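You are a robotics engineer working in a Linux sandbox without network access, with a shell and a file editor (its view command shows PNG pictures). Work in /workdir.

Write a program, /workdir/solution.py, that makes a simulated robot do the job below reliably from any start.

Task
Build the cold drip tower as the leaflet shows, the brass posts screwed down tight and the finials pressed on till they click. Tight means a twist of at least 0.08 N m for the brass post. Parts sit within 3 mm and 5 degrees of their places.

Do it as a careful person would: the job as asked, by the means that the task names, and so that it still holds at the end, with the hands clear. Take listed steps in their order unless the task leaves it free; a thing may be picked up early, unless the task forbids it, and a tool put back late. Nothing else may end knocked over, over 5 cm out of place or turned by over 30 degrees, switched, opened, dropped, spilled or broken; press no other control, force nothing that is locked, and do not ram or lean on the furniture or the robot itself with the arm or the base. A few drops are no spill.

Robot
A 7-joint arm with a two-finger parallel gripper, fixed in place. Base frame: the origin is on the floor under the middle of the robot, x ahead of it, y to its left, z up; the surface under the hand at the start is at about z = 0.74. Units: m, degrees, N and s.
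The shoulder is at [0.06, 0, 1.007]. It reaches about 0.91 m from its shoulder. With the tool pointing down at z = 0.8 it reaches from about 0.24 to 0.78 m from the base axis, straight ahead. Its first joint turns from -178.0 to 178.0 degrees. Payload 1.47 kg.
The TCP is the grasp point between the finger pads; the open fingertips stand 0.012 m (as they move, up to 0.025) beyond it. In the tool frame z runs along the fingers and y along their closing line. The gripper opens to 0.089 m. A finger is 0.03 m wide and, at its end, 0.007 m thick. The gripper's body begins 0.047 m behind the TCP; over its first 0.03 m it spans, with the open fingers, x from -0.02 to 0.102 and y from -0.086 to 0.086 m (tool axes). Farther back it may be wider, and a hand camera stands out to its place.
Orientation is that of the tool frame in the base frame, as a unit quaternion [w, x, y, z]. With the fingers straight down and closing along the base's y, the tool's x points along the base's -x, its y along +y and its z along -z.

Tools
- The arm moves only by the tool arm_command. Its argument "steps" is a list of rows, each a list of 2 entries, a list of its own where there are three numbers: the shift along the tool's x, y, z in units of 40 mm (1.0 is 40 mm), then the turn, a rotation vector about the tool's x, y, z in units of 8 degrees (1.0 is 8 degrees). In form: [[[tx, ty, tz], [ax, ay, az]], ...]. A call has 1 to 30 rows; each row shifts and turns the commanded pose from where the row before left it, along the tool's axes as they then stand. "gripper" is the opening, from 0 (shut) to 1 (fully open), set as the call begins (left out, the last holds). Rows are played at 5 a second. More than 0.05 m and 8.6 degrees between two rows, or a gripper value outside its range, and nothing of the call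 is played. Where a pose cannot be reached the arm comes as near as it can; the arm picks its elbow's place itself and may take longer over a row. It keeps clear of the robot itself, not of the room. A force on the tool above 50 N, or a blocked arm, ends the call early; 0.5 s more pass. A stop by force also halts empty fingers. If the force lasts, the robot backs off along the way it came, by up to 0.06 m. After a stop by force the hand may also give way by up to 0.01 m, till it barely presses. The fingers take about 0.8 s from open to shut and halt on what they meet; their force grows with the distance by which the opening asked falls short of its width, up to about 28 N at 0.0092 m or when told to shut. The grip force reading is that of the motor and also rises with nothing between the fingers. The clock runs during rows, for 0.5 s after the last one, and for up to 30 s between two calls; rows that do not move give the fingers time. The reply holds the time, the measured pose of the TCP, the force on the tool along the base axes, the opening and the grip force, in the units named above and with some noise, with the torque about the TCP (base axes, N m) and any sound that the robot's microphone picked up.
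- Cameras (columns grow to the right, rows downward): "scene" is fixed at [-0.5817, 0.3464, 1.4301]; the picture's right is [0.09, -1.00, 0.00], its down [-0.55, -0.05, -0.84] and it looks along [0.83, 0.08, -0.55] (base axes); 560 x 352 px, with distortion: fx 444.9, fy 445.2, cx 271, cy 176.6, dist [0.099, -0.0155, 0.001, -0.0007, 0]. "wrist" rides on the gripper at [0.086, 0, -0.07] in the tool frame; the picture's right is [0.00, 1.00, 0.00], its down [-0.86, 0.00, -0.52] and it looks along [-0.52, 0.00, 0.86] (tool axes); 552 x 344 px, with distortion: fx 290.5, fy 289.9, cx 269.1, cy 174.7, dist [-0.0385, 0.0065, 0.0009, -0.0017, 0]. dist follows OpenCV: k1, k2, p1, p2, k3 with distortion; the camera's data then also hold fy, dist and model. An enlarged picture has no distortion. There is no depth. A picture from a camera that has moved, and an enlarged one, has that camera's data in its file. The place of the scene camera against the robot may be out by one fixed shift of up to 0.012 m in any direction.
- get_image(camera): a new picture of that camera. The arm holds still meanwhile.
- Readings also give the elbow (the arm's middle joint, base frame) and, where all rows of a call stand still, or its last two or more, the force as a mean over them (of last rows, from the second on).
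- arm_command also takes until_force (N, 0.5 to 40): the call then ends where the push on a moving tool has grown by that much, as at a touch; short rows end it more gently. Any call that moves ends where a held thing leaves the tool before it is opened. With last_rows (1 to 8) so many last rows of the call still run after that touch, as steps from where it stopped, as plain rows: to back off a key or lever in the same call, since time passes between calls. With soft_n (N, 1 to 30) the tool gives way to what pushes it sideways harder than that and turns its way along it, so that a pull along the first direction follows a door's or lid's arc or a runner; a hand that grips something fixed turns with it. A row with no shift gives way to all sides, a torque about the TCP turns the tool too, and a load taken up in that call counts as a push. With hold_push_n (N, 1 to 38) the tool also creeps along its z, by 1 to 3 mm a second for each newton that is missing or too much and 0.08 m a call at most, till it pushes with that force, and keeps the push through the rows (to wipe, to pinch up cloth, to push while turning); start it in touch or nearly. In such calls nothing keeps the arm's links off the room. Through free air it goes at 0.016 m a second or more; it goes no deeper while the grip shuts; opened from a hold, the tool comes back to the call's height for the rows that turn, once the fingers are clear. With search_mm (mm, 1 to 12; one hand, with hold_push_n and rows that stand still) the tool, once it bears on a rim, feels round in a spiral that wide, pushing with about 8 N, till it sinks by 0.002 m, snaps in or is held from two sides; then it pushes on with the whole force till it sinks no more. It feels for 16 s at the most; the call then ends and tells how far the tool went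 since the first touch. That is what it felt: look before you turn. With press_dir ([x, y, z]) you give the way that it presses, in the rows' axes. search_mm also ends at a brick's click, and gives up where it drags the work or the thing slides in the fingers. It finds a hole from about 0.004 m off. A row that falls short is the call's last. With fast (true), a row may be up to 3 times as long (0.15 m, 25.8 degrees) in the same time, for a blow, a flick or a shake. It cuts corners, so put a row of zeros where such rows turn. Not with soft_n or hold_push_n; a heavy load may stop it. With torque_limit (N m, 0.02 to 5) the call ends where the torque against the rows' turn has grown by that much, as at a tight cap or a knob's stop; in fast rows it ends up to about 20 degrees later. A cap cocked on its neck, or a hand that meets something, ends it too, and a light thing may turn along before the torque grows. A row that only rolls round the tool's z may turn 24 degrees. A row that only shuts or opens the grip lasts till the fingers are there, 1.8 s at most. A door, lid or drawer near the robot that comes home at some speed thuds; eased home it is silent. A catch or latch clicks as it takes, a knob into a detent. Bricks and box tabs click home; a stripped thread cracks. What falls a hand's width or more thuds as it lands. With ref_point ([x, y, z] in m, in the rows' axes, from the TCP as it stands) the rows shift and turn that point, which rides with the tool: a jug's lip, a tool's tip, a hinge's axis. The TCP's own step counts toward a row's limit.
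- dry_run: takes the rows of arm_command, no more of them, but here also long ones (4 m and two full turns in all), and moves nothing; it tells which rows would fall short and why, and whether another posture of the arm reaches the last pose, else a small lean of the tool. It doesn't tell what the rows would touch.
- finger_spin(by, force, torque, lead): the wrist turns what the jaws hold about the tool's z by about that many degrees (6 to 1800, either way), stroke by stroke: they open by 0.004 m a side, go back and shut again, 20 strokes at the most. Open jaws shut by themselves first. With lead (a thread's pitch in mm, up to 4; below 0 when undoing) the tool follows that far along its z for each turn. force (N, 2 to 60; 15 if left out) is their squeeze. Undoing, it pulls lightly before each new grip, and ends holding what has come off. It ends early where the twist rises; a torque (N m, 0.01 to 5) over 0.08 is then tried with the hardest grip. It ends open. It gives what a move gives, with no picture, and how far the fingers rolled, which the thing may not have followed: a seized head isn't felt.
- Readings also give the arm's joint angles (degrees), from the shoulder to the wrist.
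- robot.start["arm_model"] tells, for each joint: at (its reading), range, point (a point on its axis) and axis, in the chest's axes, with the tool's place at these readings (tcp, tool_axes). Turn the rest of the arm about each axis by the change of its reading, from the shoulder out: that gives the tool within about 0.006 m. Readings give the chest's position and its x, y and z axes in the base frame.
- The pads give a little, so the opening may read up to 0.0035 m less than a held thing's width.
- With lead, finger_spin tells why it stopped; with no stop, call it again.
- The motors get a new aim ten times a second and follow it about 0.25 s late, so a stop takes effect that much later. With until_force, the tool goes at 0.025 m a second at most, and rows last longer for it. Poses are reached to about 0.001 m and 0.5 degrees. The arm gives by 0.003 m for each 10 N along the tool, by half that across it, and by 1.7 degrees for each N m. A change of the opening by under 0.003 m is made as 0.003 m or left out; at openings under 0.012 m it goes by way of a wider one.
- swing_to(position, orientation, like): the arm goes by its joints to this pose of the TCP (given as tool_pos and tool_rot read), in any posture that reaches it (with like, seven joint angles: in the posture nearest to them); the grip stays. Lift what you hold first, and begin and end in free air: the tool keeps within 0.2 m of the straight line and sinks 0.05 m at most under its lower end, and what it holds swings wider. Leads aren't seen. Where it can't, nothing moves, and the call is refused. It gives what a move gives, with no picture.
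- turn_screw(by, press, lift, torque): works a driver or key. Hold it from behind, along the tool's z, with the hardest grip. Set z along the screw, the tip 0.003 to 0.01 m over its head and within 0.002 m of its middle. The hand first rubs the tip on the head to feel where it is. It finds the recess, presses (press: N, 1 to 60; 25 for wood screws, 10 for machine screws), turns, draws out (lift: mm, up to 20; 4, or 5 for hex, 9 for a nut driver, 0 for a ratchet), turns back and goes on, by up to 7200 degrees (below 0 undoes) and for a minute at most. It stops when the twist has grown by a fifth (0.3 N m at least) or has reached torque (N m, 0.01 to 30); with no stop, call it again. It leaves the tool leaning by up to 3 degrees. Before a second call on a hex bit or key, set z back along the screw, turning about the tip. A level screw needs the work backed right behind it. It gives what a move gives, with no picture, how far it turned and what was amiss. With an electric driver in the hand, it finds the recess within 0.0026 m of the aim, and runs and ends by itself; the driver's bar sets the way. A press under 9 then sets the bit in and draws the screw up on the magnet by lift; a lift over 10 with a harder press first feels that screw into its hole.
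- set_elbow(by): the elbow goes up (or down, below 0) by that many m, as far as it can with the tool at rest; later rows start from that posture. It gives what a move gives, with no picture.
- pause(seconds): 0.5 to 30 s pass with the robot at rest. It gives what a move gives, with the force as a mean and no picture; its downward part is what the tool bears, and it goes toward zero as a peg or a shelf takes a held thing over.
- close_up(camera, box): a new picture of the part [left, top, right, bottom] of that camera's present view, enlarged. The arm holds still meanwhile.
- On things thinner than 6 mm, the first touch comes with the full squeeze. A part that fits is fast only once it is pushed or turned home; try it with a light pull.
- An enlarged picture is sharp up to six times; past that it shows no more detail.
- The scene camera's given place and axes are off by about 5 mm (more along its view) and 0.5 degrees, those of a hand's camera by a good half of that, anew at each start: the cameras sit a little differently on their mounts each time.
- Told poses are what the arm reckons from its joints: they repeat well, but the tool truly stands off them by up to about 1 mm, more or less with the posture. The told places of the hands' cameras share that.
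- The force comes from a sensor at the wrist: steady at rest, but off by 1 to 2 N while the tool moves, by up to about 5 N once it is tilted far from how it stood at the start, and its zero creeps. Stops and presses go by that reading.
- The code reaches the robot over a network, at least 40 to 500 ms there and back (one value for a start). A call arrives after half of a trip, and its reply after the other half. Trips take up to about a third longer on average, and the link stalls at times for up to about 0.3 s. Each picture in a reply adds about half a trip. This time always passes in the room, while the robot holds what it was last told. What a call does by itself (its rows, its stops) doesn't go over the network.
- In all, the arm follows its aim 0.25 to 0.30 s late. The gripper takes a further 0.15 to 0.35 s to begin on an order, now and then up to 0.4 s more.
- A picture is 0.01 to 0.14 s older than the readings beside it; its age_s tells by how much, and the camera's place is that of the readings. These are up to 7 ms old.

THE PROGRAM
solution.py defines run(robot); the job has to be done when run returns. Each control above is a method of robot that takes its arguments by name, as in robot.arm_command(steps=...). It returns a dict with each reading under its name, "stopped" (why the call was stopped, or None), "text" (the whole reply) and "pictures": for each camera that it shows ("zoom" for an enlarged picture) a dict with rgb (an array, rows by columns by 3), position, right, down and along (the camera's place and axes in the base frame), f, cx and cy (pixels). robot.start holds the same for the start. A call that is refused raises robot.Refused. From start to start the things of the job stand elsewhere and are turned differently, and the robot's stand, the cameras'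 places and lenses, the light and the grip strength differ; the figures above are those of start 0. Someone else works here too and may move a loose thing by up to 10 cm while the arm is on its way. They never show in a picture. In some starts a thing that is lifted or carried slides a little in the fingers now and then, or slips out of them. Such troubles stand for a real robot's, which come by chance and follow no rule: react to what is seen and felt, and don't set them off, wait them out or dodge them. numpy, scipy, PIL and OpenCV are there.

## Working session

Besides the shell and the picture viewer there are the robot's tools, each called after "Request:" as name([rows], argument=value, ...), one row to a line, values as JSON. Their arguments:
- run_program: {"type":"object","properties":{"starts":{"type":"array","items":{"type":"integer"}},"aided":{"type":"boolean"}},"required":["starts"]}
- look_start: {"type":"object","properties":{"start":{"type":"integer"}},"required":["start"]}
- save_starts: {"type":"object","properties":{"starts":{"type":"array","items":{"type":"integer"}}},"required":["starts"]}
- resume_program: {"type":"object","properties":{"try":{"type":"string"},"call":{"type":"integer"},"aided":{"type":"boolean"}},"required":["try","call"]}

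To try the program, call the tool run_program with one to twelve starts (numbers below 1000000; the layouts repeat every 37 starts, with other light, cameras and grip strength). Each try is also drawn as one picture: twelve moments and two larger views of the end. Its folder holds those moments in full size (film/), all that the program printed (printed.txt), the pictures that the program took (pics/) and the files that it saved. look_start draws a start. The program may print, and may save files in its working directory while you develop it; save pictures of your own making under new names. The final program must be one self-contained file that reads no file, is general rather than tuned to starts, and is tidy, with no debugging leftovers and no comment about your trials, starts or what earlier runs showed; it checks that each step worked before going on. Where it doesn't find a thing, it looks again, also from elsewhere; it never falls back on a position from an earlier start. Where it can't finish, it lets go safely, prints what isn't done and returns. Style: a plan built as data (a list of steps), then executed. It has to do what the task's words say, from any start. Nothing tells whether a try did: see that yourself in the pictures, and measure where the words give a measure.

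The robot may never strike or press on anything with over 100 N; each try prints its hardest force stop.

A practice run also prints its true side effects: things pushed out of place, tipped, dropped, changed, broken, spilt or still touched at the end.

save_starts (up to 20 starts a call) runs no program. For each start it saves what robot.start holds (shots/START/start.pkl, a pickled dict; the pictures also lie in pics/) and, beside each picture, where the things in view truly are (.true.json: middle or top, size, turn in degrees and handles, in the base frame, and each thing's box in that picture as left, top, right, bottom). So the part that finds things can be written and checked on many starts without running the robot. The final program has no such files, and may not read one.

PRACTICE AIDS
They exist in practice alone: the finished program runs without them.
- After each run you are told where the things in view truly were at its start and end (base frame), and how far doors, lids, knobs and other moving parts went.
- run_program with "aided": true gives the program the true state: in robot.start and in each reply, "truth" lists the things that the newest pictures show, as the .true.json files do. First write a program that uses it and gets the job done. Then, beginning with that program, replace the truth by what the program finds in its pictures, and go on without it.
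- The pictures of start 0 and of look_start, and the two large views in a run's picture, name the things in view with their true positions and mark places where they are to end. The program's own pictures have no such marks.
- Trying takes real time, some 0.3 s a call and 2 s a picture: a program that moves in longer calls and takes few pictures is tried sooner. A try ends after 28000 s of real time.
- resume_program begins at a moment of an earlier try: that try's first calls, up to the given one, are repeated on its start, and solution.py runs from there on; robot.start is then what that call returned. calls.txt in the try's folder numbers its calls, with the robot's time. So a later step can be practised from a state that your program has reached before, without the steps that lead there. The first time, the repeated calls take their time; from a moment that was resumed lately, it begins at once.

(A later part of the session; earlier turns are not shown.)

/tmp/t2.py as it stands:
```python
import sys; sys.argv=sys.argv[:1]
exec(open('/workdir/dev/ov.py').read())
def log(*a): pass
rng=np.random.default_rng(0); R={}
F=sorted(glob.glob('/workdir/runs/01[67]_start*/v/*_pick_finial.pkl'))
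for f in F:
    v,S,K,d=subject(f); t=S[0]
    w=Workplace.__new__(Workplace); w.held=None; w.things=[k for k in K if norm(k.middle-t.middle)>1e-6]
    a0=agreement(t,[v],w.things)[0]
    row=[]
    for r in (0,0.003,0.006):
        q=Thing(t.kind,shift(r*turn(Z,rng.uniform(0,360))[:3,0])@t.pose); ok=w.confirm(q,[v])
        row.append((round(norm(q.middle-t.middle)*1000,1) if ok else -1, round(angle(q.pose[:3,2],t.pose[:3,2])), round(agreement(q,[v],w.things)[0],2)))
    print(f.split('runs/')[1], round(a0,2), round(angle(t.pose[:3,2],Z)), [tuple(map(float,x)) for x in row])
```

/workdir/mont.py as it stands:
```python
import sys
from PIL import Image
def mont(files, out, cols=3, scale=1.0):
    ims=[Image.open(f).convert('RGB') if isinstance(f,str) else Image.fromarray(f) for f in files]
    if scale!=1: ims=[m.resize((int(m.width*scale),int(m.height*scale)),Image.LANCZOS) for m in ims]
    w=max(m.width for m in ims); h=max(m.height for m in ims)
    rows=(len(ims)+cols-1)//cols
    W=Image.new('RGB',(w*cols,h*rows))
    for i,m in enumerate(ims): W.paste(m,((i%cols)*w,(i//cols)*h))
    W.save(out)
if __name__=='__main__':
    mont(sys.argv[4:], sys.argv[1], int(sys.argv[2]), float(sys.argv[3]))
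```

```bash
cd /workdir; ls; wc -l src/*.py; cat build.sh; cat dev/t2.py; cat dev/ov.py
```

```text
__pycache__
build.sh
dev
mont.py
pics
runs
shots
solution.py
src
start0
  298 src/a_shapes.py
  231 src/b_vision.py
  230 src/c_search.py
  221 src/d_motion.py
  235 src/e_holds.py
  302 src/f_job.py
  366 src/g_build.py
   14 src/h_run.py
 1897 total
#!/bin/bash
# usage: build.sh [dev files...]   (no args: final)
cd /workdir
if [ $# -eq 0 ]; then cat src/*.py | grep -v '#DEV' > solution.py; else cat src/*.py dev/hooks.py "$@" > solution.py; fi
python3 -m py_compile solution.py && wc -l solution.py
import sys,pickle,time,os,resource
os.environ['OPENBLAS_NUM_THREADS']='1'
sys.path.insert(0,'/workdir')
from mont import mont
for f in sorted(x[:-3] for x in os.listdir('/workdir/src') if x.endswith('.py')): exec(compile(open(f'/workdir/src/{f}.py').read(),f,'exec'))
np.set_printoptions(precision=4, suppress=True, linewidth=200)
NAMES={'amber flask':'flask','steel sieve':'sieve','china spreader':'spreader','drip valve':'valve','walnut lid':'lid','brass finial':'finial','valve holder':'cup','peg board':'rack'}
def mkview(v,M=np.eye(4)):
    T=v['told']
    return View(dict(rgb=cv2.imdecode(v['png'],1),f=v['f'],cx=v['centre'][0],cy=v['centre'][1],position=T[:3,3],right=T[:3,0],down=T[:3,1],along=T[:3,2]),v['tool'],v['opening'],M)
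def load(n,M=np.eye(4)):
    d=pickle.load(open(f'/workdir/runs/012_start{n}/data.pkl','rb'))
    return [mkview(v,M) for v in d['views']],[mkview(v,M) for v in d['cal']],list(d['truth'].values())
def draw(view,things,blockers=None,col=(255,0,255),k=1):
    m=cv2.resize(np.uint8(view.rgb),None,fx=k,fy=k,interpolation=cv2.INTER_CUBIC)
    o=cv2.resize(np.uint8(view.open),None,fx=k,fy=k)==0; m[o]=m[o]//2+np.uint8([0,0,60])
    for t in things:
        P,W=contour(t,view.eye,things if blockers is None else blockers)
        for u in (view.project(P)+.5)*k-.5:
            if np.abs(u).max()<5000: cv2.circle(m,tuple(np.int32(u*16)),8,col,-1,cv2.LINE_AA,4)
    return m
def rss(): return resource.getrusage(resource.RUSAGE_SELF).ru_maxrss//1024
STARTS=[38,2,41,42,45,9,14]
def world(n):
    c=pickle.load(open(f'/workdir/runs/012_start{n}/cal.pkl','rb'))
    V,C,T=load(n,c['M'])
    return V,C,T,[Thing(k,p) for k,p in c['things']]
def crop(view,things,centre,half=0.06,size=300,**k):
    m=draw(view,things,**k); u=view.project(np.array([centre]))[0]; r=int(half/view.pixel_size(np.array(centre)))
    m=cv2.getRectSubPix(m,(2*r,2*r),tuple(map(float,u)))
    return cv2.resize(m,(size,size),interpolation=cv2.INTER_CUBIC)
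def seeing(V,p): return [v for v in V if (0<v.project(np.array([p]))[0]).all() and (v.project(np.array([p]))[0]<v.rgb.shape[1::-1]).all()]
class FakeRobot:
    class Refused(Exception): pass
    def __init__(s,n): s.start=pickle.load(open(f'/workdir/shots/{n}/start.pkl','rb'))
def fakeview(h,tool,opening=0):
    c=tool@h.camera; L=h.lens
    return View(dict(rgb=np.zeros_like(L['rgb']),f=L['f'],cx=L['cx'],cy=L['cy'],position=c[:3,3],right=c[:3,0],down=c[:3,1],along=c[:3,2]),tool,opening,np.eye(4))

def log(*a): print(*a)
def dump(*a,**k): pass
def unpack(d):
    v=View.__new__(View); v.rgb=cv2.imdecode(d['png'],1); v.f,v.centre,v.told,v.pose=d['f'],d['centre'],d['told'],d['pose']; v.fields={}
    v.open=np.unpackbits(d['open'])[:v.rgb.shape[0]*v.rgb.shape[1]].reshape(v.rgb.shape[:2])>0
    return v
def dumped(path):
    d=pickle.load(open(path if path.startswith('/') else '/workdir/runs/'+path,'rb'))
    return [unpack(v) for v in d['views']],[Thing(k,p) for k,p in d['things']],d
def offline(path,n=0):
    V,K,d=dumped(path); r=FakeRobot(n); r.start={**r.start,**d['start']}; w=globals().get('Job',Workplace)(r); w.top=Tabletop(V); w.things=K; w.hand.mount=d['mount']
    return w,V,d
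def show(*a,**k): pass
def save(*a,**k): pass
exec(open('/workdir/dev/prof.py').read())
def overlay(f,size=440,refit=True,gamma=0.6):
    v,S,K,d=subject(f); t=S[0]
    if refit:
        fit([t],[v],LEVEL if '_pick_' in f else freedom((1,1,1),(1,1,1)))
    u=v.project(t.skin); c=(u.min(0)+u.max(0))/2; r=np.ptp(u,axis=0).max()*0.56; k=size/(2*r)
    M=np.array([[k,0,size/2-k*c[0]],[0,k,size/2-k*c[1]]])
    m=cv2.warpAffine(np.uint8(255*(v.rgb/255.)**gamma),M,(size,size),flags=cv2.INTER_CUBIC)
    P,W=contour(t,v.eye,[],2000)
    for p in v.project(P)*k+M[:,2]: cv2.circle(m,tuple(np.int32(p*16)),10,(255,0,255),-1,cv2.LINE_AA,4)
    cv2.putText(m,f.split('start')[1][:-4]+' %.2f'%agreement(t,[v])[0],(3,12),0,.4,(0,0,255),1)
    return m
def sheet(ims,cols):
    while len(ims)%cols: ims.append(ims[0]*0)
    cv2.imwrite('/tmp/m.png',np.vstack([np.hstack(ims[i:i+cols]) for i in range(0,len(ims),cols)])[...,::-1])
if __name__=='__main__' and len(sys.argv)>1:
    sheet([overlay(os.path.abspath(f)) for f in sys.argv[1:]],3)
```

```bash
cd /workdir; cat src/e_holds.py
```

```text
# ---------------------------------------------------------------- choosing how to hold a part

# A grip, in mm: where on the part the fingers close (along the frame's y), the width there, how far the
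# fingertips pass that place, how much wider they open, and what it costs to choose it.
Grip = namedtuple("Grip", "frame width bite spare cost", defaults=[11, 0])


def at(height, out=0):
    return shift(np.array([out, 0, height]) * MM)


MAKESHIFT = 8  # a grip that costs this much only serves to get a part out of a corner
YOKE_GRIPS = [Grip(at(7, 47), 26, 4), Grip(at(7, 47) @ turn(Z, 180), 26, 4)]
GRIPS = {
    "brass post": [Grip(at(73), 18, 10), Grip(at(48), 18, 6, 8, 2), Grip(at(20), 18, 6, 8, 2)],
    "black post": [Grip(at(90), 18, 10), Grip(at(56), 18, 6, 8, 2), Grip(at(20), 18, 6, 8, 2)],
    "walnut yoke": YOKE_GRIPS,
    "maple yoke": YOKE_GRIPS,
    "flask": [Grip(at(67.5), 40, 4.5), Grip(at(36), 56, 10, cost=0.5)],
    "brew cylinder": [Grip(at(56), 54, 11)],
    "sieve": [Grip(at(40), 54, 4), Grip(at(12), 44, 6, cost=2)],
    "spreader": [Grip(at(13.5), 48, 4)],
    "finial": [Grip(at(19), 21, 6), Grip(at(14.5) @ turn(X, 90), 29, 3.5, 7, MAKESHIFT),
               *(Grip(at(height) @ turn(X, side * slant), width, 3.5, 7, MAKESHIFT + 1)
                 for height, slant, width in ((12.2, 30, 27.8), (13, 60, 31.5)) for side in (-1, 1))],
    "valve": [Grip(at(36), 38, 4.5)],
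    "water cylinder": [Grip(at(56), 58, 11)],
    "lid": [Grip(at(22), 20, 6), Grip(at(10), 58, 3.5, cost=0.5)],
}
BACK_OFF = 0.07


@dataclass(eq=False)
class Hold:
    """The tool's pose in a part's frame; the pinch in the tool's frame; the opening on the part, and round it."""
    pose: np.ndarray
    pinch: np.ndarray
    width: float
    wide: float
    cost: float

    @classmethod
    def of(cls, grip, lean=0, aside=0):
        width, bite = grip.width * MM, grip.bite * MM * max(0.7, abs(np.cos(np.radians(lean))))
        pinch = shift([-aside * MM, 0, fingertip(width) - bite])
        pose = grip.frame @ turn(Y, lean) @ turn(X, 180) @ inverse(pinch)
        end_on = abs(np.cos(np.radians(angle(pose[:3, :3] @ (Z - X), Z)))) ** 8
        return cls(pose, pinch, width, width + grip.spare * MM, grip.cost + 0.06 * abs(aside) + 2 * end_on)

    @cached_property
    def balls(self):
        return np.vstack([hand_balls(self.width), hand_balls(self.wide)])

    def fits(self, shape):
        """Whether nothing but the pads touches the part."""
        balls = hand_balls(self.width)
        return (shape.distance(carry(self.pose, balls[:, :3])) - balls[:, 3]).min() > -0.0008

    def sunk(self, shape, down, width):
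        """The hold after the part has slid that way, in the tool's frame, to a place of that width."""
        trials = [replace(self, pose=self.pose @ shift(-length * down), width=width, wide=width + 0.011)
                  for length in np.arange(0, 0.06, 0.001)]
        return next((trial for trial in trials if trial.fits(shape)), trials[-1])


SHUT = Hold(np.eye(4), np.eye(4), 0, 0, 0)


@cache
def holds(kind):
    choice = [Hold.of(*variant) for variant in product(GRIPS[kind], range(-180, 180, 15), (0, -10, 10))]
    return [hold for hold in choice if hold.fits(SHAPES[kind])]


def twins(thing):
    """The poses that look like the thing's; for a lying thing, the first has its y axis level."""
    pose = thing.pose
    if not thing.shape.period and abs(pose[2, 2]) < 0.999:
        pose = pose @ turn(Z, np.degrees(np.arctan2(pose[2, 1], pose[2, 0])))
    return np.array([pose @ turn(Z, spin) for spin in range(0, 360, thing.shape.period or 10)])


def shortfall(values, enough):
    return ((1 - values / enough).clip(0) ** 2).sum(-1)


def tilt_cost(tools):
    return (angle(tools[:, :3, 2], -Z) / 35) ** 2


def pushers(part, way):
    """Poses of the shut hand just behind a part that is to be pushed that way, and their costs.

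    The fingers must meet it below its middle, or they would wedge it against the table; the wider, the better.
    """
    foot, height = part.skin[:, 2].min(), np.ptp(part.skin[:, 2])
    frame = shift(np.r_[part.middle[:2], foot]) @ turn(Z, azimuth_of(way))
    leans = [turn(turn(Z, side)[:3, 0], tilt) for tilt in (15, 30, 45, 60) for side in range(0, 360, 30)]
    backs = np.outer(np.arange(part.shape.size / 2 + 0.04, 0, -0.002), -way)
    balls, tools, costs = hand_balls(0), [], []
    for lean, roll in product([np.eye(4), *leans], range(0, 360, 30)):
        tool = lean @ turn(Z, roll) @ turn(X, 180)
        tool[2, 3] = 0.003 - carry(tool, balls[:, :3])[:, 2].min()
        points = carry(tool, balls[:, :3])
        front = points[points[:, 2] < max(height, 0.01), 0].max()
        sides = points[(points[:, 0] > front - 0.004) & (points[:, 2] < height / 2 + 0.003), 1]
        width = np.ptp(sides) if len(sides) else 0
        for aside in (aside for aside in (0, -0.01, 0.01) if abs(aside) < width / 2 - 0.004):
            placed = frame @ shift([-front, aside - sides.min() - width / 2, 0]) @ tool
            clear = (part.distance(carry(placed, balls[:, :3]) + backs[:, None]) - balls[:, 3]).min(1) > 0.003
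            tools.append(shift(backs[clear.argmin() - 1]) @ placed)
            costs.append(40 * abs(aside) - 100 * width)
    return np.array(tools), np.array(costs)


Way = namedtuple("Way", "cost hold source grasp target release")
Push = namedtuple("Push", "cost tool offset")


class Planner:
    """Finds holds that are within reach and clear of all other things, both where a part is and where it goes."""

    def __init__(self, arm, things):
        self.arm, self.things = arm, things
        self.station = cache(self.station)

    def costs(self, tools, hold, thing):
        """The cost of each pose of the tool, with the ways to it and from it; infinite where one is blocked."""
        obstacles = [other for other in self.things if other is not thing]
        backs = [shift(-share * BACK_OFF * Z) for share in (0.3, 0.65, 1)]
        paths = [tools @ back for back in backs] + [shift(rise * Z) @ tools for rise in (0.015, 0.04, 0.08, 0.14)]
        paths += [shift(rise * Z) @ paths[2] for rise in (0.04, 0.09)]
        costs, free = np.full(len(tools), np.inf), np.arange(len(tools))
        for poses in (tools[None], np.array([tools, *paths])):
            count = len(poses)
            joints, reached, gap = gaps(self.arm, poses[:, free].reshape(-1, 4, 4), hold.balls, obstacles)
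            joints, gap = joints.reshape(count, len(free), 7), gap.reshape(count, len(free), -1).min(0)
            room = np.minimum(joints - Arm.LOWEST, Arm.HIGHEST - joints).min(0)
            good = reached.reshape(count, -1).all(0) & (gap.min(1) > 0.0003) & (room[:, 6] > 180 - Arm.ROLL_LIMIT)
            values = (4 * shortfall(gap[:, :1], 0.003) + 3 * shortfall(gap[:, 1:], 0.012)
                      + 2 * shortfall(room[:, [0, 1, 3, 4, 5]], 15) + 0.5 * (joints[0, :, 6] / 160) ** 2)[good]
            free = free[good]
            if not len(free):
                return costs
        costs[free] = values + tilt_cost(tools[free])
        return costs

    def station(self, thing, hold):
        """The cost and the tool's pose of the best way to have the thing in that hold (None: it is in the hand)."""
        if thing is None:
            return 0, None
        tools = twins(thing) @ hold.pose
        tools = tools[tools[:, 2, 2] < 0.3]
        costs = self.costs(tools, hold, thing) if len(tools) else [np.inf]
        best = np.argmin(costs)
        return costs[best], tools[best] if np.isfinite(costs[best]) else None

    def transfer(self, sources, choice, targets):
        """The best way from one of the sources to one of the targets in one of the holds, or None."""
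        def least(things, hold):
            return min(0 if thing is None else tilt_cost(twins(thing) @ hold.pose).min() for thing in things)

        best = Way(np.inf, *[None] * 5)
        bounds = {hold: hold.cost + least(sources, hold) + least(targets, hold) for hold in choice if targets}
        for hold in sorted(bounds, key=bounds.get):
            if bounds[hold] > best.cost:
                break
            target = min(targets, key=lambda thing: self.station(thing, hold)[0])
            cost, release = self.station(target, hold)
            for source in sources if release is not None else ():
                more, grasp = self.station(source, hold)
                if hold.cost + cost + more < best.cost:
                    best = Way(hold.cost + cost + more, hold, source, grasp, target, release)
        return best if best.hold else None

    def way(self, sources, choice, goal, parkings):
        """The way to the goal, or to a parking place from which the part can go on in another hold; or None."""
        firm = [hold for hold in holds(goal.kind) if hold.cost < MAKESHIFT]
        if way := self.transfer(sources, [hold for hold in choice if hold.cost < MAKESHIFT], [goal]):
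            return way
        choice = [hold for hold in choice if any(self.station(source, hold)[0] < np.inf for source in sources)]
        targets = [goal]
        for _ in range(2):
            places = parkings[:]
            while way := self.transfer(sources, choice, places):
                if self.transfer([way.target], firm, targets):
                    return way
                places.remove(way.target)
            targets = [place for place in parkings if choice and self.transfer([place], firm, [goal])]
        return None

    def parkings(self, kind, top):
        """Poses in which a part could rest at the roomiest places of the table."""
        spots = grid(top.corners.min(0), top.corners.max(0), 0.02, TABLE + 0.01)
        room = np.min([2 * top.inset(spots), *(thing.distance(spots) - 0.15 * thing.shape.height
                                               for thing in self.things)], axis=0)
        room = room.clip(None, 0.09) - 0.3 * np.abs(norm(spots - self.arm.foot) - 0.47)
        shape, places = SHAPES[kind], []
        for _ in range(2):
            spot = spots[room.argmax()] - 0.01 * Z
            room[norm(spots - spot) < 0.15] = -1
            places += [Thing(kind, shift(spot) @ turn(Z, yaw) @ shape.resting(tilt))
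                       for tilt in shape.stable_tilts[kind == "valve":] for yaw in shape.yaws(tilt, 45)]
        return [place for place in places if not any(overlap(place, thing) for thing in self.things)]

    def gains(self, part, offsets, top):
        """How much more room the part has after each of a row of shifts; none from where it would meet something."""
        others = [thing for thing in self.things if thing is not part]
        places = spread_out(part.skin, 60) + offsets[:, None]
        distances = np.dstack([other.distance(places) for other in others])
        nearest = np.column_stack([distances.min(1), top.inset(places).min(1) - 0.05])
        free = np.minimum.accumulate((nearest > nearest[0].clip(None, 0.005) - 0.002).all(1))
        room = (distances - [0.15 * other.shape.height for other in others]).min(2).clip(None, 0.06).mean(1)
        return (room - room[0] - 0.06 * norm(offsets)) * free

    def push(self, part, top, tried):
        """The best straight push of a part into the open, unlike the ways tried before; or None."""
        pushes, others = [], [thing for thing in self.things if thing is not part]
        for azimuth in azimuth_of(part.pose[:3, 2]) + np.arange(0, 360, 10):
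            way = turn(Z, azimuth)[:3, 0]
            offsets = np.outer(np.arange(0, 0.2, 0.01), way)
            gains = self.gains(part, offsets, top)
            if gains.max() < 0.002:
                continue
            tools, costs = pushers(part, way)
            costs += self.costs(tools, SHUT, part) + 3 * sum(angle(way, earlier) < 25 for earlier in tried)
            for index in np.argsort(costs)[:min(12, np.isfinite(costs).sum())]:
                sweep = np.array([shift(offset) @ tools[index] for offset in offsets])
                joints, reached, gap = gaps(self.arm, sweep, SHUT.balls, others)
                free = np.minimum.accumulate(reached & (gap.min(1) > 0.0003) & (abs(joints[:, 6]) < Arm.ROLL_LIMIT))
                if gains[last := (gains * free).argmax()] > 0.002:
                    pushes.append(Push(costs[index] - 150 * gains[last], sweep[0], offsets[last]))
        return min(pushes, key=lambda push: push.cost, default=None)
```

```bash
cd /workdir; cat src/g_build.py
```

```text
class Job(Workplace):
    """The actions of the plan, and what to do when one of them goes wrong."""

    def goal(self, step):
        corner = np.eye(4) if step.corner is None else CORNERS[step.corner]
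        return Thing(step.kind, self.base.pose @ corner @ shift(step.height * MM * Z))

    def part(self, step):
        """The part that an earlier step has put where this one works."""
        return next(part for put, part in self.done.items() if (put.kind, put.corner) == (step.kind, step.corner))

    def in_place(self, thing, step):
        goal = self.goal(step)
        off = (thing.pose[:3, 3] - goal.pose[:3, 3]) / MM
        turned = min(angle(thing.pose[:3, 0], twin[:3, 0]) for twin in twins(goal)) if goal.shape.period else 0
        return (norm(off[:2]) < 3 and -3.5 < off[2] < step.proud + 3
                and max(turned, angle(thing.pose[:3, 2], Z)) < 4 + step.proud)

    # ---- close looks

    def sighting(self, step, views, others):
        """The part as the views show it at or over its place, or None."""
        part = self.goal(step)
        rises = np.outer(np.arange(-2, step.depth + 6), MM * Z)
        values = agreement(part, views, others, rises, 0.0015) - 3 * norm(rises)
        part.pose = shift(rises[values.argmax()]) @ part.pose
        fit([part], views, freedom((0.7, 0.7, 2), (1.5, 1.5, 1.5)), others)
        value = agreement(part, views, others)[0]
        log('   sighting', step.kind, round(value, 2), (part.pose[:3, 3] - self.goal(step).pose[:3, 3]) * 1000, round(angle(part.pose[:3, 2], Z), 1))  #DEV
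        return part if value > (FAINT if self.in_place(part, step) else 0.55) else None

    def check_part(self, step, part):
        """Withdraws and makes sure that the part has stayed in its place; in doubt, by looks from all round."""
        self.withdraw()
        close_view, others = partial(self.hand.view, [part]), self.besides(part)
        views = [close_view()]
        seen = self.sighting(step, views, others)
        show(f'check', views[0], [seen or part], self)  #DEV
        if seen and not self.in_place(seen, step):
            seen = self.sighting(step, self.views_round(part.middle, (50, 35, 20), close_view), others)
        if not (seen and self.in_place(seen, step)):
            raise self.surprise(part.middle, f"the {step.kind} isn't seen in its place")
        part.pose = shift(seen.pose[:3, 3] - part.pose[:3, 3]) @ part.pose

    def seat(self, step):
        """The part's place, corrected by a close look at the tower there."""
        goal, tower = self.goal(step), self.tower
        under = [thing for thing in tower if thing.kind == step.onto and norm((thing.middle - goal.middle)[:2]) < 0.02]
        for thing in under:
            goal.pose[:2, 3] = (goal.pose[:2, 3] + thing.pose[:2, 3]) / 2
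        view = self.hand.view([goal], 0.045)
        seen = [copy(thing) for thing in tower]
        others = self.besides(*tower)
        fit(seen, [view], freedom((0.6, 0.6, 0.4), (0, 0, 0.4)), others)
        values = [agreement(thing, [view], others + seen, fewest=0.12)[0] for thing in seen]
        goal.pose[:2] = (seen[0].pose @ inverse(tower[0].pose) @ goal.pose)[:2]
        log('   seat', np.sort(values)[:-4:-1], (goal.middle - self.goal(step).middle) * 1000)  #DEV
        show('seat', view, seen, self, others + seen)  #DEV
        if max(values) < FAINT:
            raise self.surprise(self.base.middle, "the tower isn't seen where it was")
        return goal

    def measure_hold(self):
        """Brings the hold up to date, if the part is seen clearly in the fingers."""
        tool, (hold, first) = self.hand.tool, self.taken
        part = Thing(self.held.kind, tool @ inverse(hold.pose))
        view = self.hand.view([part], 0.02)
        downs = -np.linspace(tool[2, :3], first[2, :3], 1 + int(angle(tool[2, :3], first[2, :3]) / 20))
        seen, value = slid(part, view, tool @ hold.pinch, unit(downs * (X + Z)) @ tool[:3, :3].T)
        log('   in hand', round(value, 2), (seen.middle - part.middle) * 1000, Rotation.from_matrix(tool[:3, :3].T @ seen.pose[:3, :3] @ part.pose[:3, :3].T @ tool[:3, :3]).as_rotvec(degrees=True).round(1))  #DEV
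        self.held = part; show('hand', view, [seen], self, [])  #DEV
        if value > FAINT:
            self.hold = replace(hold, pose=inverse(seen.pose) @ tool)
        self.check_grip()

    def release_pose(self, target):
        """The tool's pose, turned least from the present one, that has the held part as the target is."""
        poses = twins(target)
        if not target.shape.period:
            lean = Rotation.align_vectors(target.pose[:3, 2], self.held.pose[:3, 2])[0].as_matrix()
            poses[:, :3, :3] = lean @ self.held.pose[:3, :3]
        return min(poses @ self.hold.pose, key=lambda tool: norm(rotation_vector(self.hand.tool, tool)))

    # ---- taking and leaving

    def close_in(self, tool):
        hover = tool @ shift(-BACK_OFF * Z)
        self.slide(hover)
        self.refuge = hover
        if self.feel(tool, TOUCH, 0.005) > 0.003:
            raise self.surprise(tool[:3, 3], "the fingers met something on their way")
        self.slide(tool)

    def pick(self, way):
        thing, hold, hand = way.source, way.hold, self.hand
        hover, views = way.grasp @ shift(-BACK_OFF * Z), []
        flat = angle((hover @ hand.camera)[:3, 3] - thing.middle, Z) > 55
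        self.travel(shift(0.09 * flat * Z) @ hover, hold.wide)
        if flat:
            views.append(hand.view([thing], 0.02))
            self.slide(hover)
        views.append(hand.view([thing], 0.02))
        enough = FAINT if self.faults else SEEN
        found = self.confirm(thing, views) and agreement(thing, views[-1:], self.besides(thing))[0] > enough
        show(f'pick', views[-1], [thing], self)  #DEV
        if not found:
            self.forget(thing)
            raise self.surprise(thing.middle, f"the {thing.kind} isn't seen where it was")
        tools = twins(thing) @ hold.pose
        grasp = min(tools, key=lambda tool: norm(rotation_vector(way.grasp, tool)))
        if np.isinf(Planner(self.arm, self.things).costs(grasp[None], hold, thing)[0]):
            raise Trouble(f"the {thing.kind} needs another hold")
        self.close_in(grasp)
        hand.grip(0)
        log('   gripped', round(hand.opening, 4), hold.width, hand.reading['force'])  #DEV
        if not -0.005 < hand.opening - hold.width < 0.002:
            hand.grip(hold.wide)
            raise self.surprise(thing.middle, f"the fingers didn't close on the {thing.kind} as meant")
        self.forget(thing)
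        self.held, self.hold, self.refuge = Thing(thing.kind, hand.tool @ inverse(hold.pose)), hold, None
        self.taken, self.faults, self.pushes = (hold, hand.tool), 0, []
        self.move([[hand.tool, shift(0.025 * Z) @ hand.tool]], stride=0.006)

    def let_go(self, pose):
        """Opens the fingers; the part is then taken to rest in that pose."""
        part, self.held = Thing(self.held.kind, pose), None
        self.things.append(part)
        self.hand.grip(self.hold.wide)
        self.refuge = self.hand.tool @ shift(-BACK_OFF * Z)
        return part

    def park(self, target, release):
        self.travel(shift(0.03 * Z) @ release)
        self.measure_hold()
        release = self.release_pose(target)
        self.slide(shift(0.02 * Z) @ release)
        if self.feel(shift(-0.008 * Z) @ release, TOUCH) > 0.014:
            raise self.surprise(target.middle, "something lies where the part was to rest")
        self.let_go(target.pose)
        self.withdraw()

    def set_aside(self):
        """Lays what is held on a free part of the table: at rest if the hold allows it, else as it is held."""
        planner, held = Planner(self.arm, self.things), self.held
        places = planner.parkings(held.kind, self.top)
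        lowest = np.r_[held.middle[:2], held.skin[:, 2].min()]
        as_held = [Thing(held.kind, shift(np.r_[place.middle[:2], TABLE + rise] - lowest) @ held.pose)
                   for place in places[:1] + places[-1:] for rise in (0, 0.005)]
        way = planner.transfer([None], [self.hold], places) or planner.transfer([None], [self.hold], as_held)
        if not way:
            raise Trouble(f"there is no room to lay the {held.kind} down")
        self.park(way.target, way.release)

    def way_to(self, goal, without=None):
        """How the held part, or else a loose one of the goal's kind, can go toward the goal; or None."""
        planner = Planner(self.arm, self.besides(self.held, without))
        parkings = planner.parkings(goal.kind, self.top)
        if self.held:
            return planner.way([None], [self.hold], goal, parkings)
        return planner.way([part for part in self.loose(goal.kind) if part is not without], holds(goal.kind), goal,
                           parkings)

    def push_clear(self, part, push):
        """Pushes a part out of a corner with the shut fingertips."""
        self.pushes.append(push.offset)
        self.travel(push.tool @ shift(-BACK_OFF * Z))
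        self.close_in(push.tool)
        short = self.feel(shift(push.offset) @ push.tool, TOUCH, 0.005)
        log('   pushed clear', part.kind, push.offset * 1000, 'short', round(short * 1000), 'tilt', round(angle(push.tool[:3, 2], -Z)))  #DEV
        self.forget(part)
        self.doubt = part.middle + push.offset - short * unit(push.offset)
        self.slide(push.tool, 0.01)

    def lay_aside(self, planner, part):
        """Moves a loose part to a roomy place; returns whether there was a way to."""
        if way := planner.transfer([part], holds(part.kind), planner.parkings(part.kind, self.top)):
            self.pick(way)
            self.park(way.target, way.release)
        return bool(way)

    def make_room(self, goal):
        """Lays aside what is held, or a neighbour that is in the hand's way; or pushes the part clear."""
        if self.held:
            return self.set_aside()
        planner, parts = Planner(self.arm, self.things), self.loose(goal.kind)
        apart = {thing: min(thing.distance(part.skin).min() for part in parts)
                 for kind in GRIPS for thing in self.loose(kind) if thing not in parts[:1]}
        neighbours = sorted((thing for thing in apart if apart[thing] < 0.1), key=apart.get)
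        for near in neighbours:
            if self.way_to(goal, without=near) and self.lay_aside(planner, near):
                return
        for part in parts:
            if np.ptp(part.skin[:, 2]) < 0.08 and (push := planner.push(part, self.top, self.pushes)):
                return self.push_clear(part, push)
        for near in neighbours:
            if self.lay_aside(planner, near):
                return

    def insert(self, step, release):
        hand, over = self.hand, shift((step.depth + 5) * MM * Z)
        self.travel(shift(0.022 * Z) @ over @ release)
        for _ in range(2):
            self.measure_hold()
            goal, planned = self.seat(step), release
            release = self.release_pose(goal)
            self.slide(over @ release, 0.01)
            if norm(release[:3, 3] - planned[:3, 3]) < 0.003:
                break
        self.refuge, beyond = hand.tool, shift(-0.008 * Z) @ release
        proud = self.feel(beyond, TOUCH, 0.003) / MM - 8
        log('   touch', round(proud, 1), (hand.tool[:3, 3] - release[:3, 3]) * 1000, hand.reading['force'], hand.reading['stopped'])  #DEV
        if missed := proud > step.depth - 3 > step.proud:
            hand.call("arm_command", steps=[hand.STILL] * 5, hold_push_n=8, search_mm=4,
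                      press_dir=(-hand.tool[2, :3]).tolist())
            self.check_grip()
            proud = (hand.tool[2, 3] - release[2, 3]) / MM
            log('   searched', round(proud, 1), (hand.tool[:3, 3] - release[:3, 3]) * 1000, hand.reading['force'], hand.reading['stopped'])  #DEV
        for force in (12, 20):
            if step.proud + 1.5 < proud < step.depth - 3:
                proud = self.feel(shift((release[2, 3] - 0.01 - hand.tool[2, 3]) * Z) @ hand.tool, force, 0.003) / MM - 10
                log('   pushed', round(proud, 1), (hand.tool[:3, 3] - release[:3, 3]) * 1000, hand.reading['force'], hand.reading['stopped'])  #DEV
        if not -6 < proud < step.depth - 3:
            raise Trouble(f"the {step.kind} didn't go home")
        if step.corner is None and not missed:
            self.slide(shift(proud * MM * Z) @ release)
            log('   centred', (hand.tool[:3, 3] - release[:3, 3]) * 1000, hand.reading['force'])  #DEV
        return self.let_go(shift(np.clip(proud, 0, step.proud) * MM * Z) @ goal.pose)

    def reach(self, part, hold):
        """Hovers over a part of the tower; returns the tool's pose for that hold."""
        tool = Planner(self.arm, self.things).station(part, hold)[1]
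        if tool is None:
            raise self.surprise(part.middle, f"there is no room for the hand at the {part.kind}")
        self.travel(tool @ shift(-BACK_OFF * Z), hold.wide)
        return tool

    # ---- the actions of the plan

    def put(self, step):
        if self.held and (self.faults > 1 or self.held.kind != step.kind):
            self.set_aside()
        for part in self.loose(step.kind):
            if self.in_place(part, step):
                return part
        for _ in range(3):
            if not (self.held or self.loose(step.kind)):
                raise self.surprise(self.base.middle, f"no {step.kind} is found")
            goal = self.goal(step)
            if not (way := self.way_to(goal)):
                self.make_room(goal)
                raise Trouble(f"there was no room to take the {step.kind} to its place")
            log('  way', round(way.cost, 2), 'to goal' if way.target is goal else 'to parking', 'tilts', [t is not None and round(angle(t[:3, 2], -Z)) for t in (way.grasp, way.release)], way.hold.width)  #DEV
            if not self.held:
                self.pick(way)
            if way.target is goal:
                part = self.insert(step, way.release)
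                self.check_part(step, part)
                return part
            self.park(way.target, way.release)
        raise Trouble(f"the {step.kind} can't be turned the right way up")

    def screw(self, step):
        post, hold, hand = self.part(step), Hold.of(GRIPS[step.kind][0]), self.hand
        tool = self.reach(post, hold)
        tool[:2, 3] = self.seat(step).middle[:2]
        self.close_in(tool)
        for _ in range(3):
            reply = hand.call("finger_spin", by=1800, lead=1.25, torque=TIGHT, force=20)
            hand.asked = None
            log('   spin', reply['stopped'], (hand.tool[:3, 3] - tool[:3, 3]) * 1000, reply.get('fingers rolled'))  #DEV
            if tight := "rose to the torque" in reply["text"]:
                break
        hand.grip(hold.wide)
        self.refuge = hand.tool @ shift(-BACK_OFF * Z)
        if not tight:
            raise self.surprise(post.middle, "the post doesn't get tight")
        self.check_part(step, post)
        return post

    def press(self, step):
        finial, hand = self.part(step), self.hand
        tool = self.reach(finial, Hold.of(Grip(at(finial.shape.height / MM + 8), 0, 0, 0)))
        self.close_in(tool)
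        if self.feel(shift(-0.016 * Z) @ tool, TOUCH, 0.002) < 0.002:
            raise self.surprise(finial.middle, "the fingertips didn't meet the finial")
        log('   on finial', round((hand.tool[2, 3] - fingertip(0) - self.goal(step).pose[2, 3] - finial.shape.height) * 1000, 1))  #DEV
        for push in ({"steps": [hand.STILL] * 8, "hold_push_n": 24}, {"steps": [hand.STILL] * 8, "hold_push_n": 38},
                     {"steps": [[[0, 0, 0.025], [0, 0, 0]]] * 2 + [hand.STILL] * 3}):
            reply = hand.call("arm_command", **push)
            log('   pressed', round((hand.tool[2, 3] - fingertip(0) - self.goal(step).pose[2, 3] - finial.shape.height) * 1000, 1), hand.reading['force'])  #DEV
            if norm(reply["force"]) < 12:
                raise self.surprise(finial.middle, "the fingertips slid off the finial")
            if "snap" in reply["text"]:
                break
        self.check_part(step, finial)
        return finial

    # ---- carrying out the plan

    def take_stock(self, step, views, centre, radius, rounds):
        """Brings all that the views show up to date; the step's part is also looked for at its place."""
        self.check_things(views)
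        goal = self.goal(step)
        if placed := in_sight(goal, views, []) > 1.2:
            for thing in self.things[:]:
                if thing.kind == step.kind and norm(thing.middle - goal.middle) < 0.04:
                    self.forget(thing)
        self.search(KINDS, views, centre, radius, rounds[:1])
        if placed and self.lacking(step.kind) and (part := self.sighting(step, views, self.things)):
            if not any(overlap(part, thing) for thing in self.loose(step.kind)):
                self.things.append(part)
        self.search(KINDS, views, centre, radius, rounds[1:])
        dump(f'again{self.hand.calls}', views, self, centre=centre)  #DEV

    def look_again(self, step):
        """Looks round the place in doubt and, if the step's part isn't found there, over the whole table."""
        centre, self.doubt, slants = self.doubt, None, (22, 0, -22)
        if norm(centre - self.base.middle) < 0.15:
            centre[2], slants = (TABLE + self.goal(step).middle[2]) / 2, (40, 22, 0)
        views = self.views_round(centre, slants, self.wide_view)
        self.take_stock(step, views, centre, 0.25, STRICT_ROUNDS if self.faults > 2 else ROUNDS)
        if self.lacking(step.kind):
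            self.surveys += 1
            self.take_stock(step, self.survey(7 * (self.surveys % 3 - 1)), self.arm.foot, 0.95, ROUNDS)

    def inspect(self):
        """Looks at the finished tower; a part that has left its place counts as not put."""
        views = self.views_round(self.base.middle + 0.16 * Z, (50, 35, 20), lambda: self.hand.view(self.tower))
        dump('final', views, self)  #DEV
        self.check_things(views)

    def carry_out(self, plan):
        attempts = Counter()
        while step := next((step for step in plan if step not in self.done), None):
            attempts[step] += 1
            if attempts[step] > ATTEMPTS:
                return
            log('STEP', describe(step), 't', self.hand.reading['t'], 'real', round(time.time() - _T0), 'calls', self.hand.calls)  #DEV
            try:
                self.withdraw()
                if self.doubt is not None:
                    self.look_again(step)
                if all(earlier in self.done for earlier in plan[:plan.index(step)]):
                    self.done[step] = getattr(self, step.action)(step)
                if len(self.done) == len(PLAN):
                    self.inspect()
            except Trouble as trouble:
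                print(f"Trying to {describe(step)}: {trouble}.")
                log('TROUBLE', trouble)  #DEV
                self.faults += 1
                if self.faults > 1 and self.doubt is None:
                    self.doubt = self.base.middle
            save(self)  #DEV

    def stand_clear(self):
        """Lets go of what is held, on the table or else on what is below, and takes the hand away."""
        with suppress(Trouble):
            if self.held:
                self.set_aside()
        with suppress(Trouble):
            if self.held:
                self.feel(shift((TABLE - self.hand.tool[2, 3]) * Z) @ self.hand.tool, TOUCH)
                self.let_go(self.held.pose)
            self.withdraw()
```

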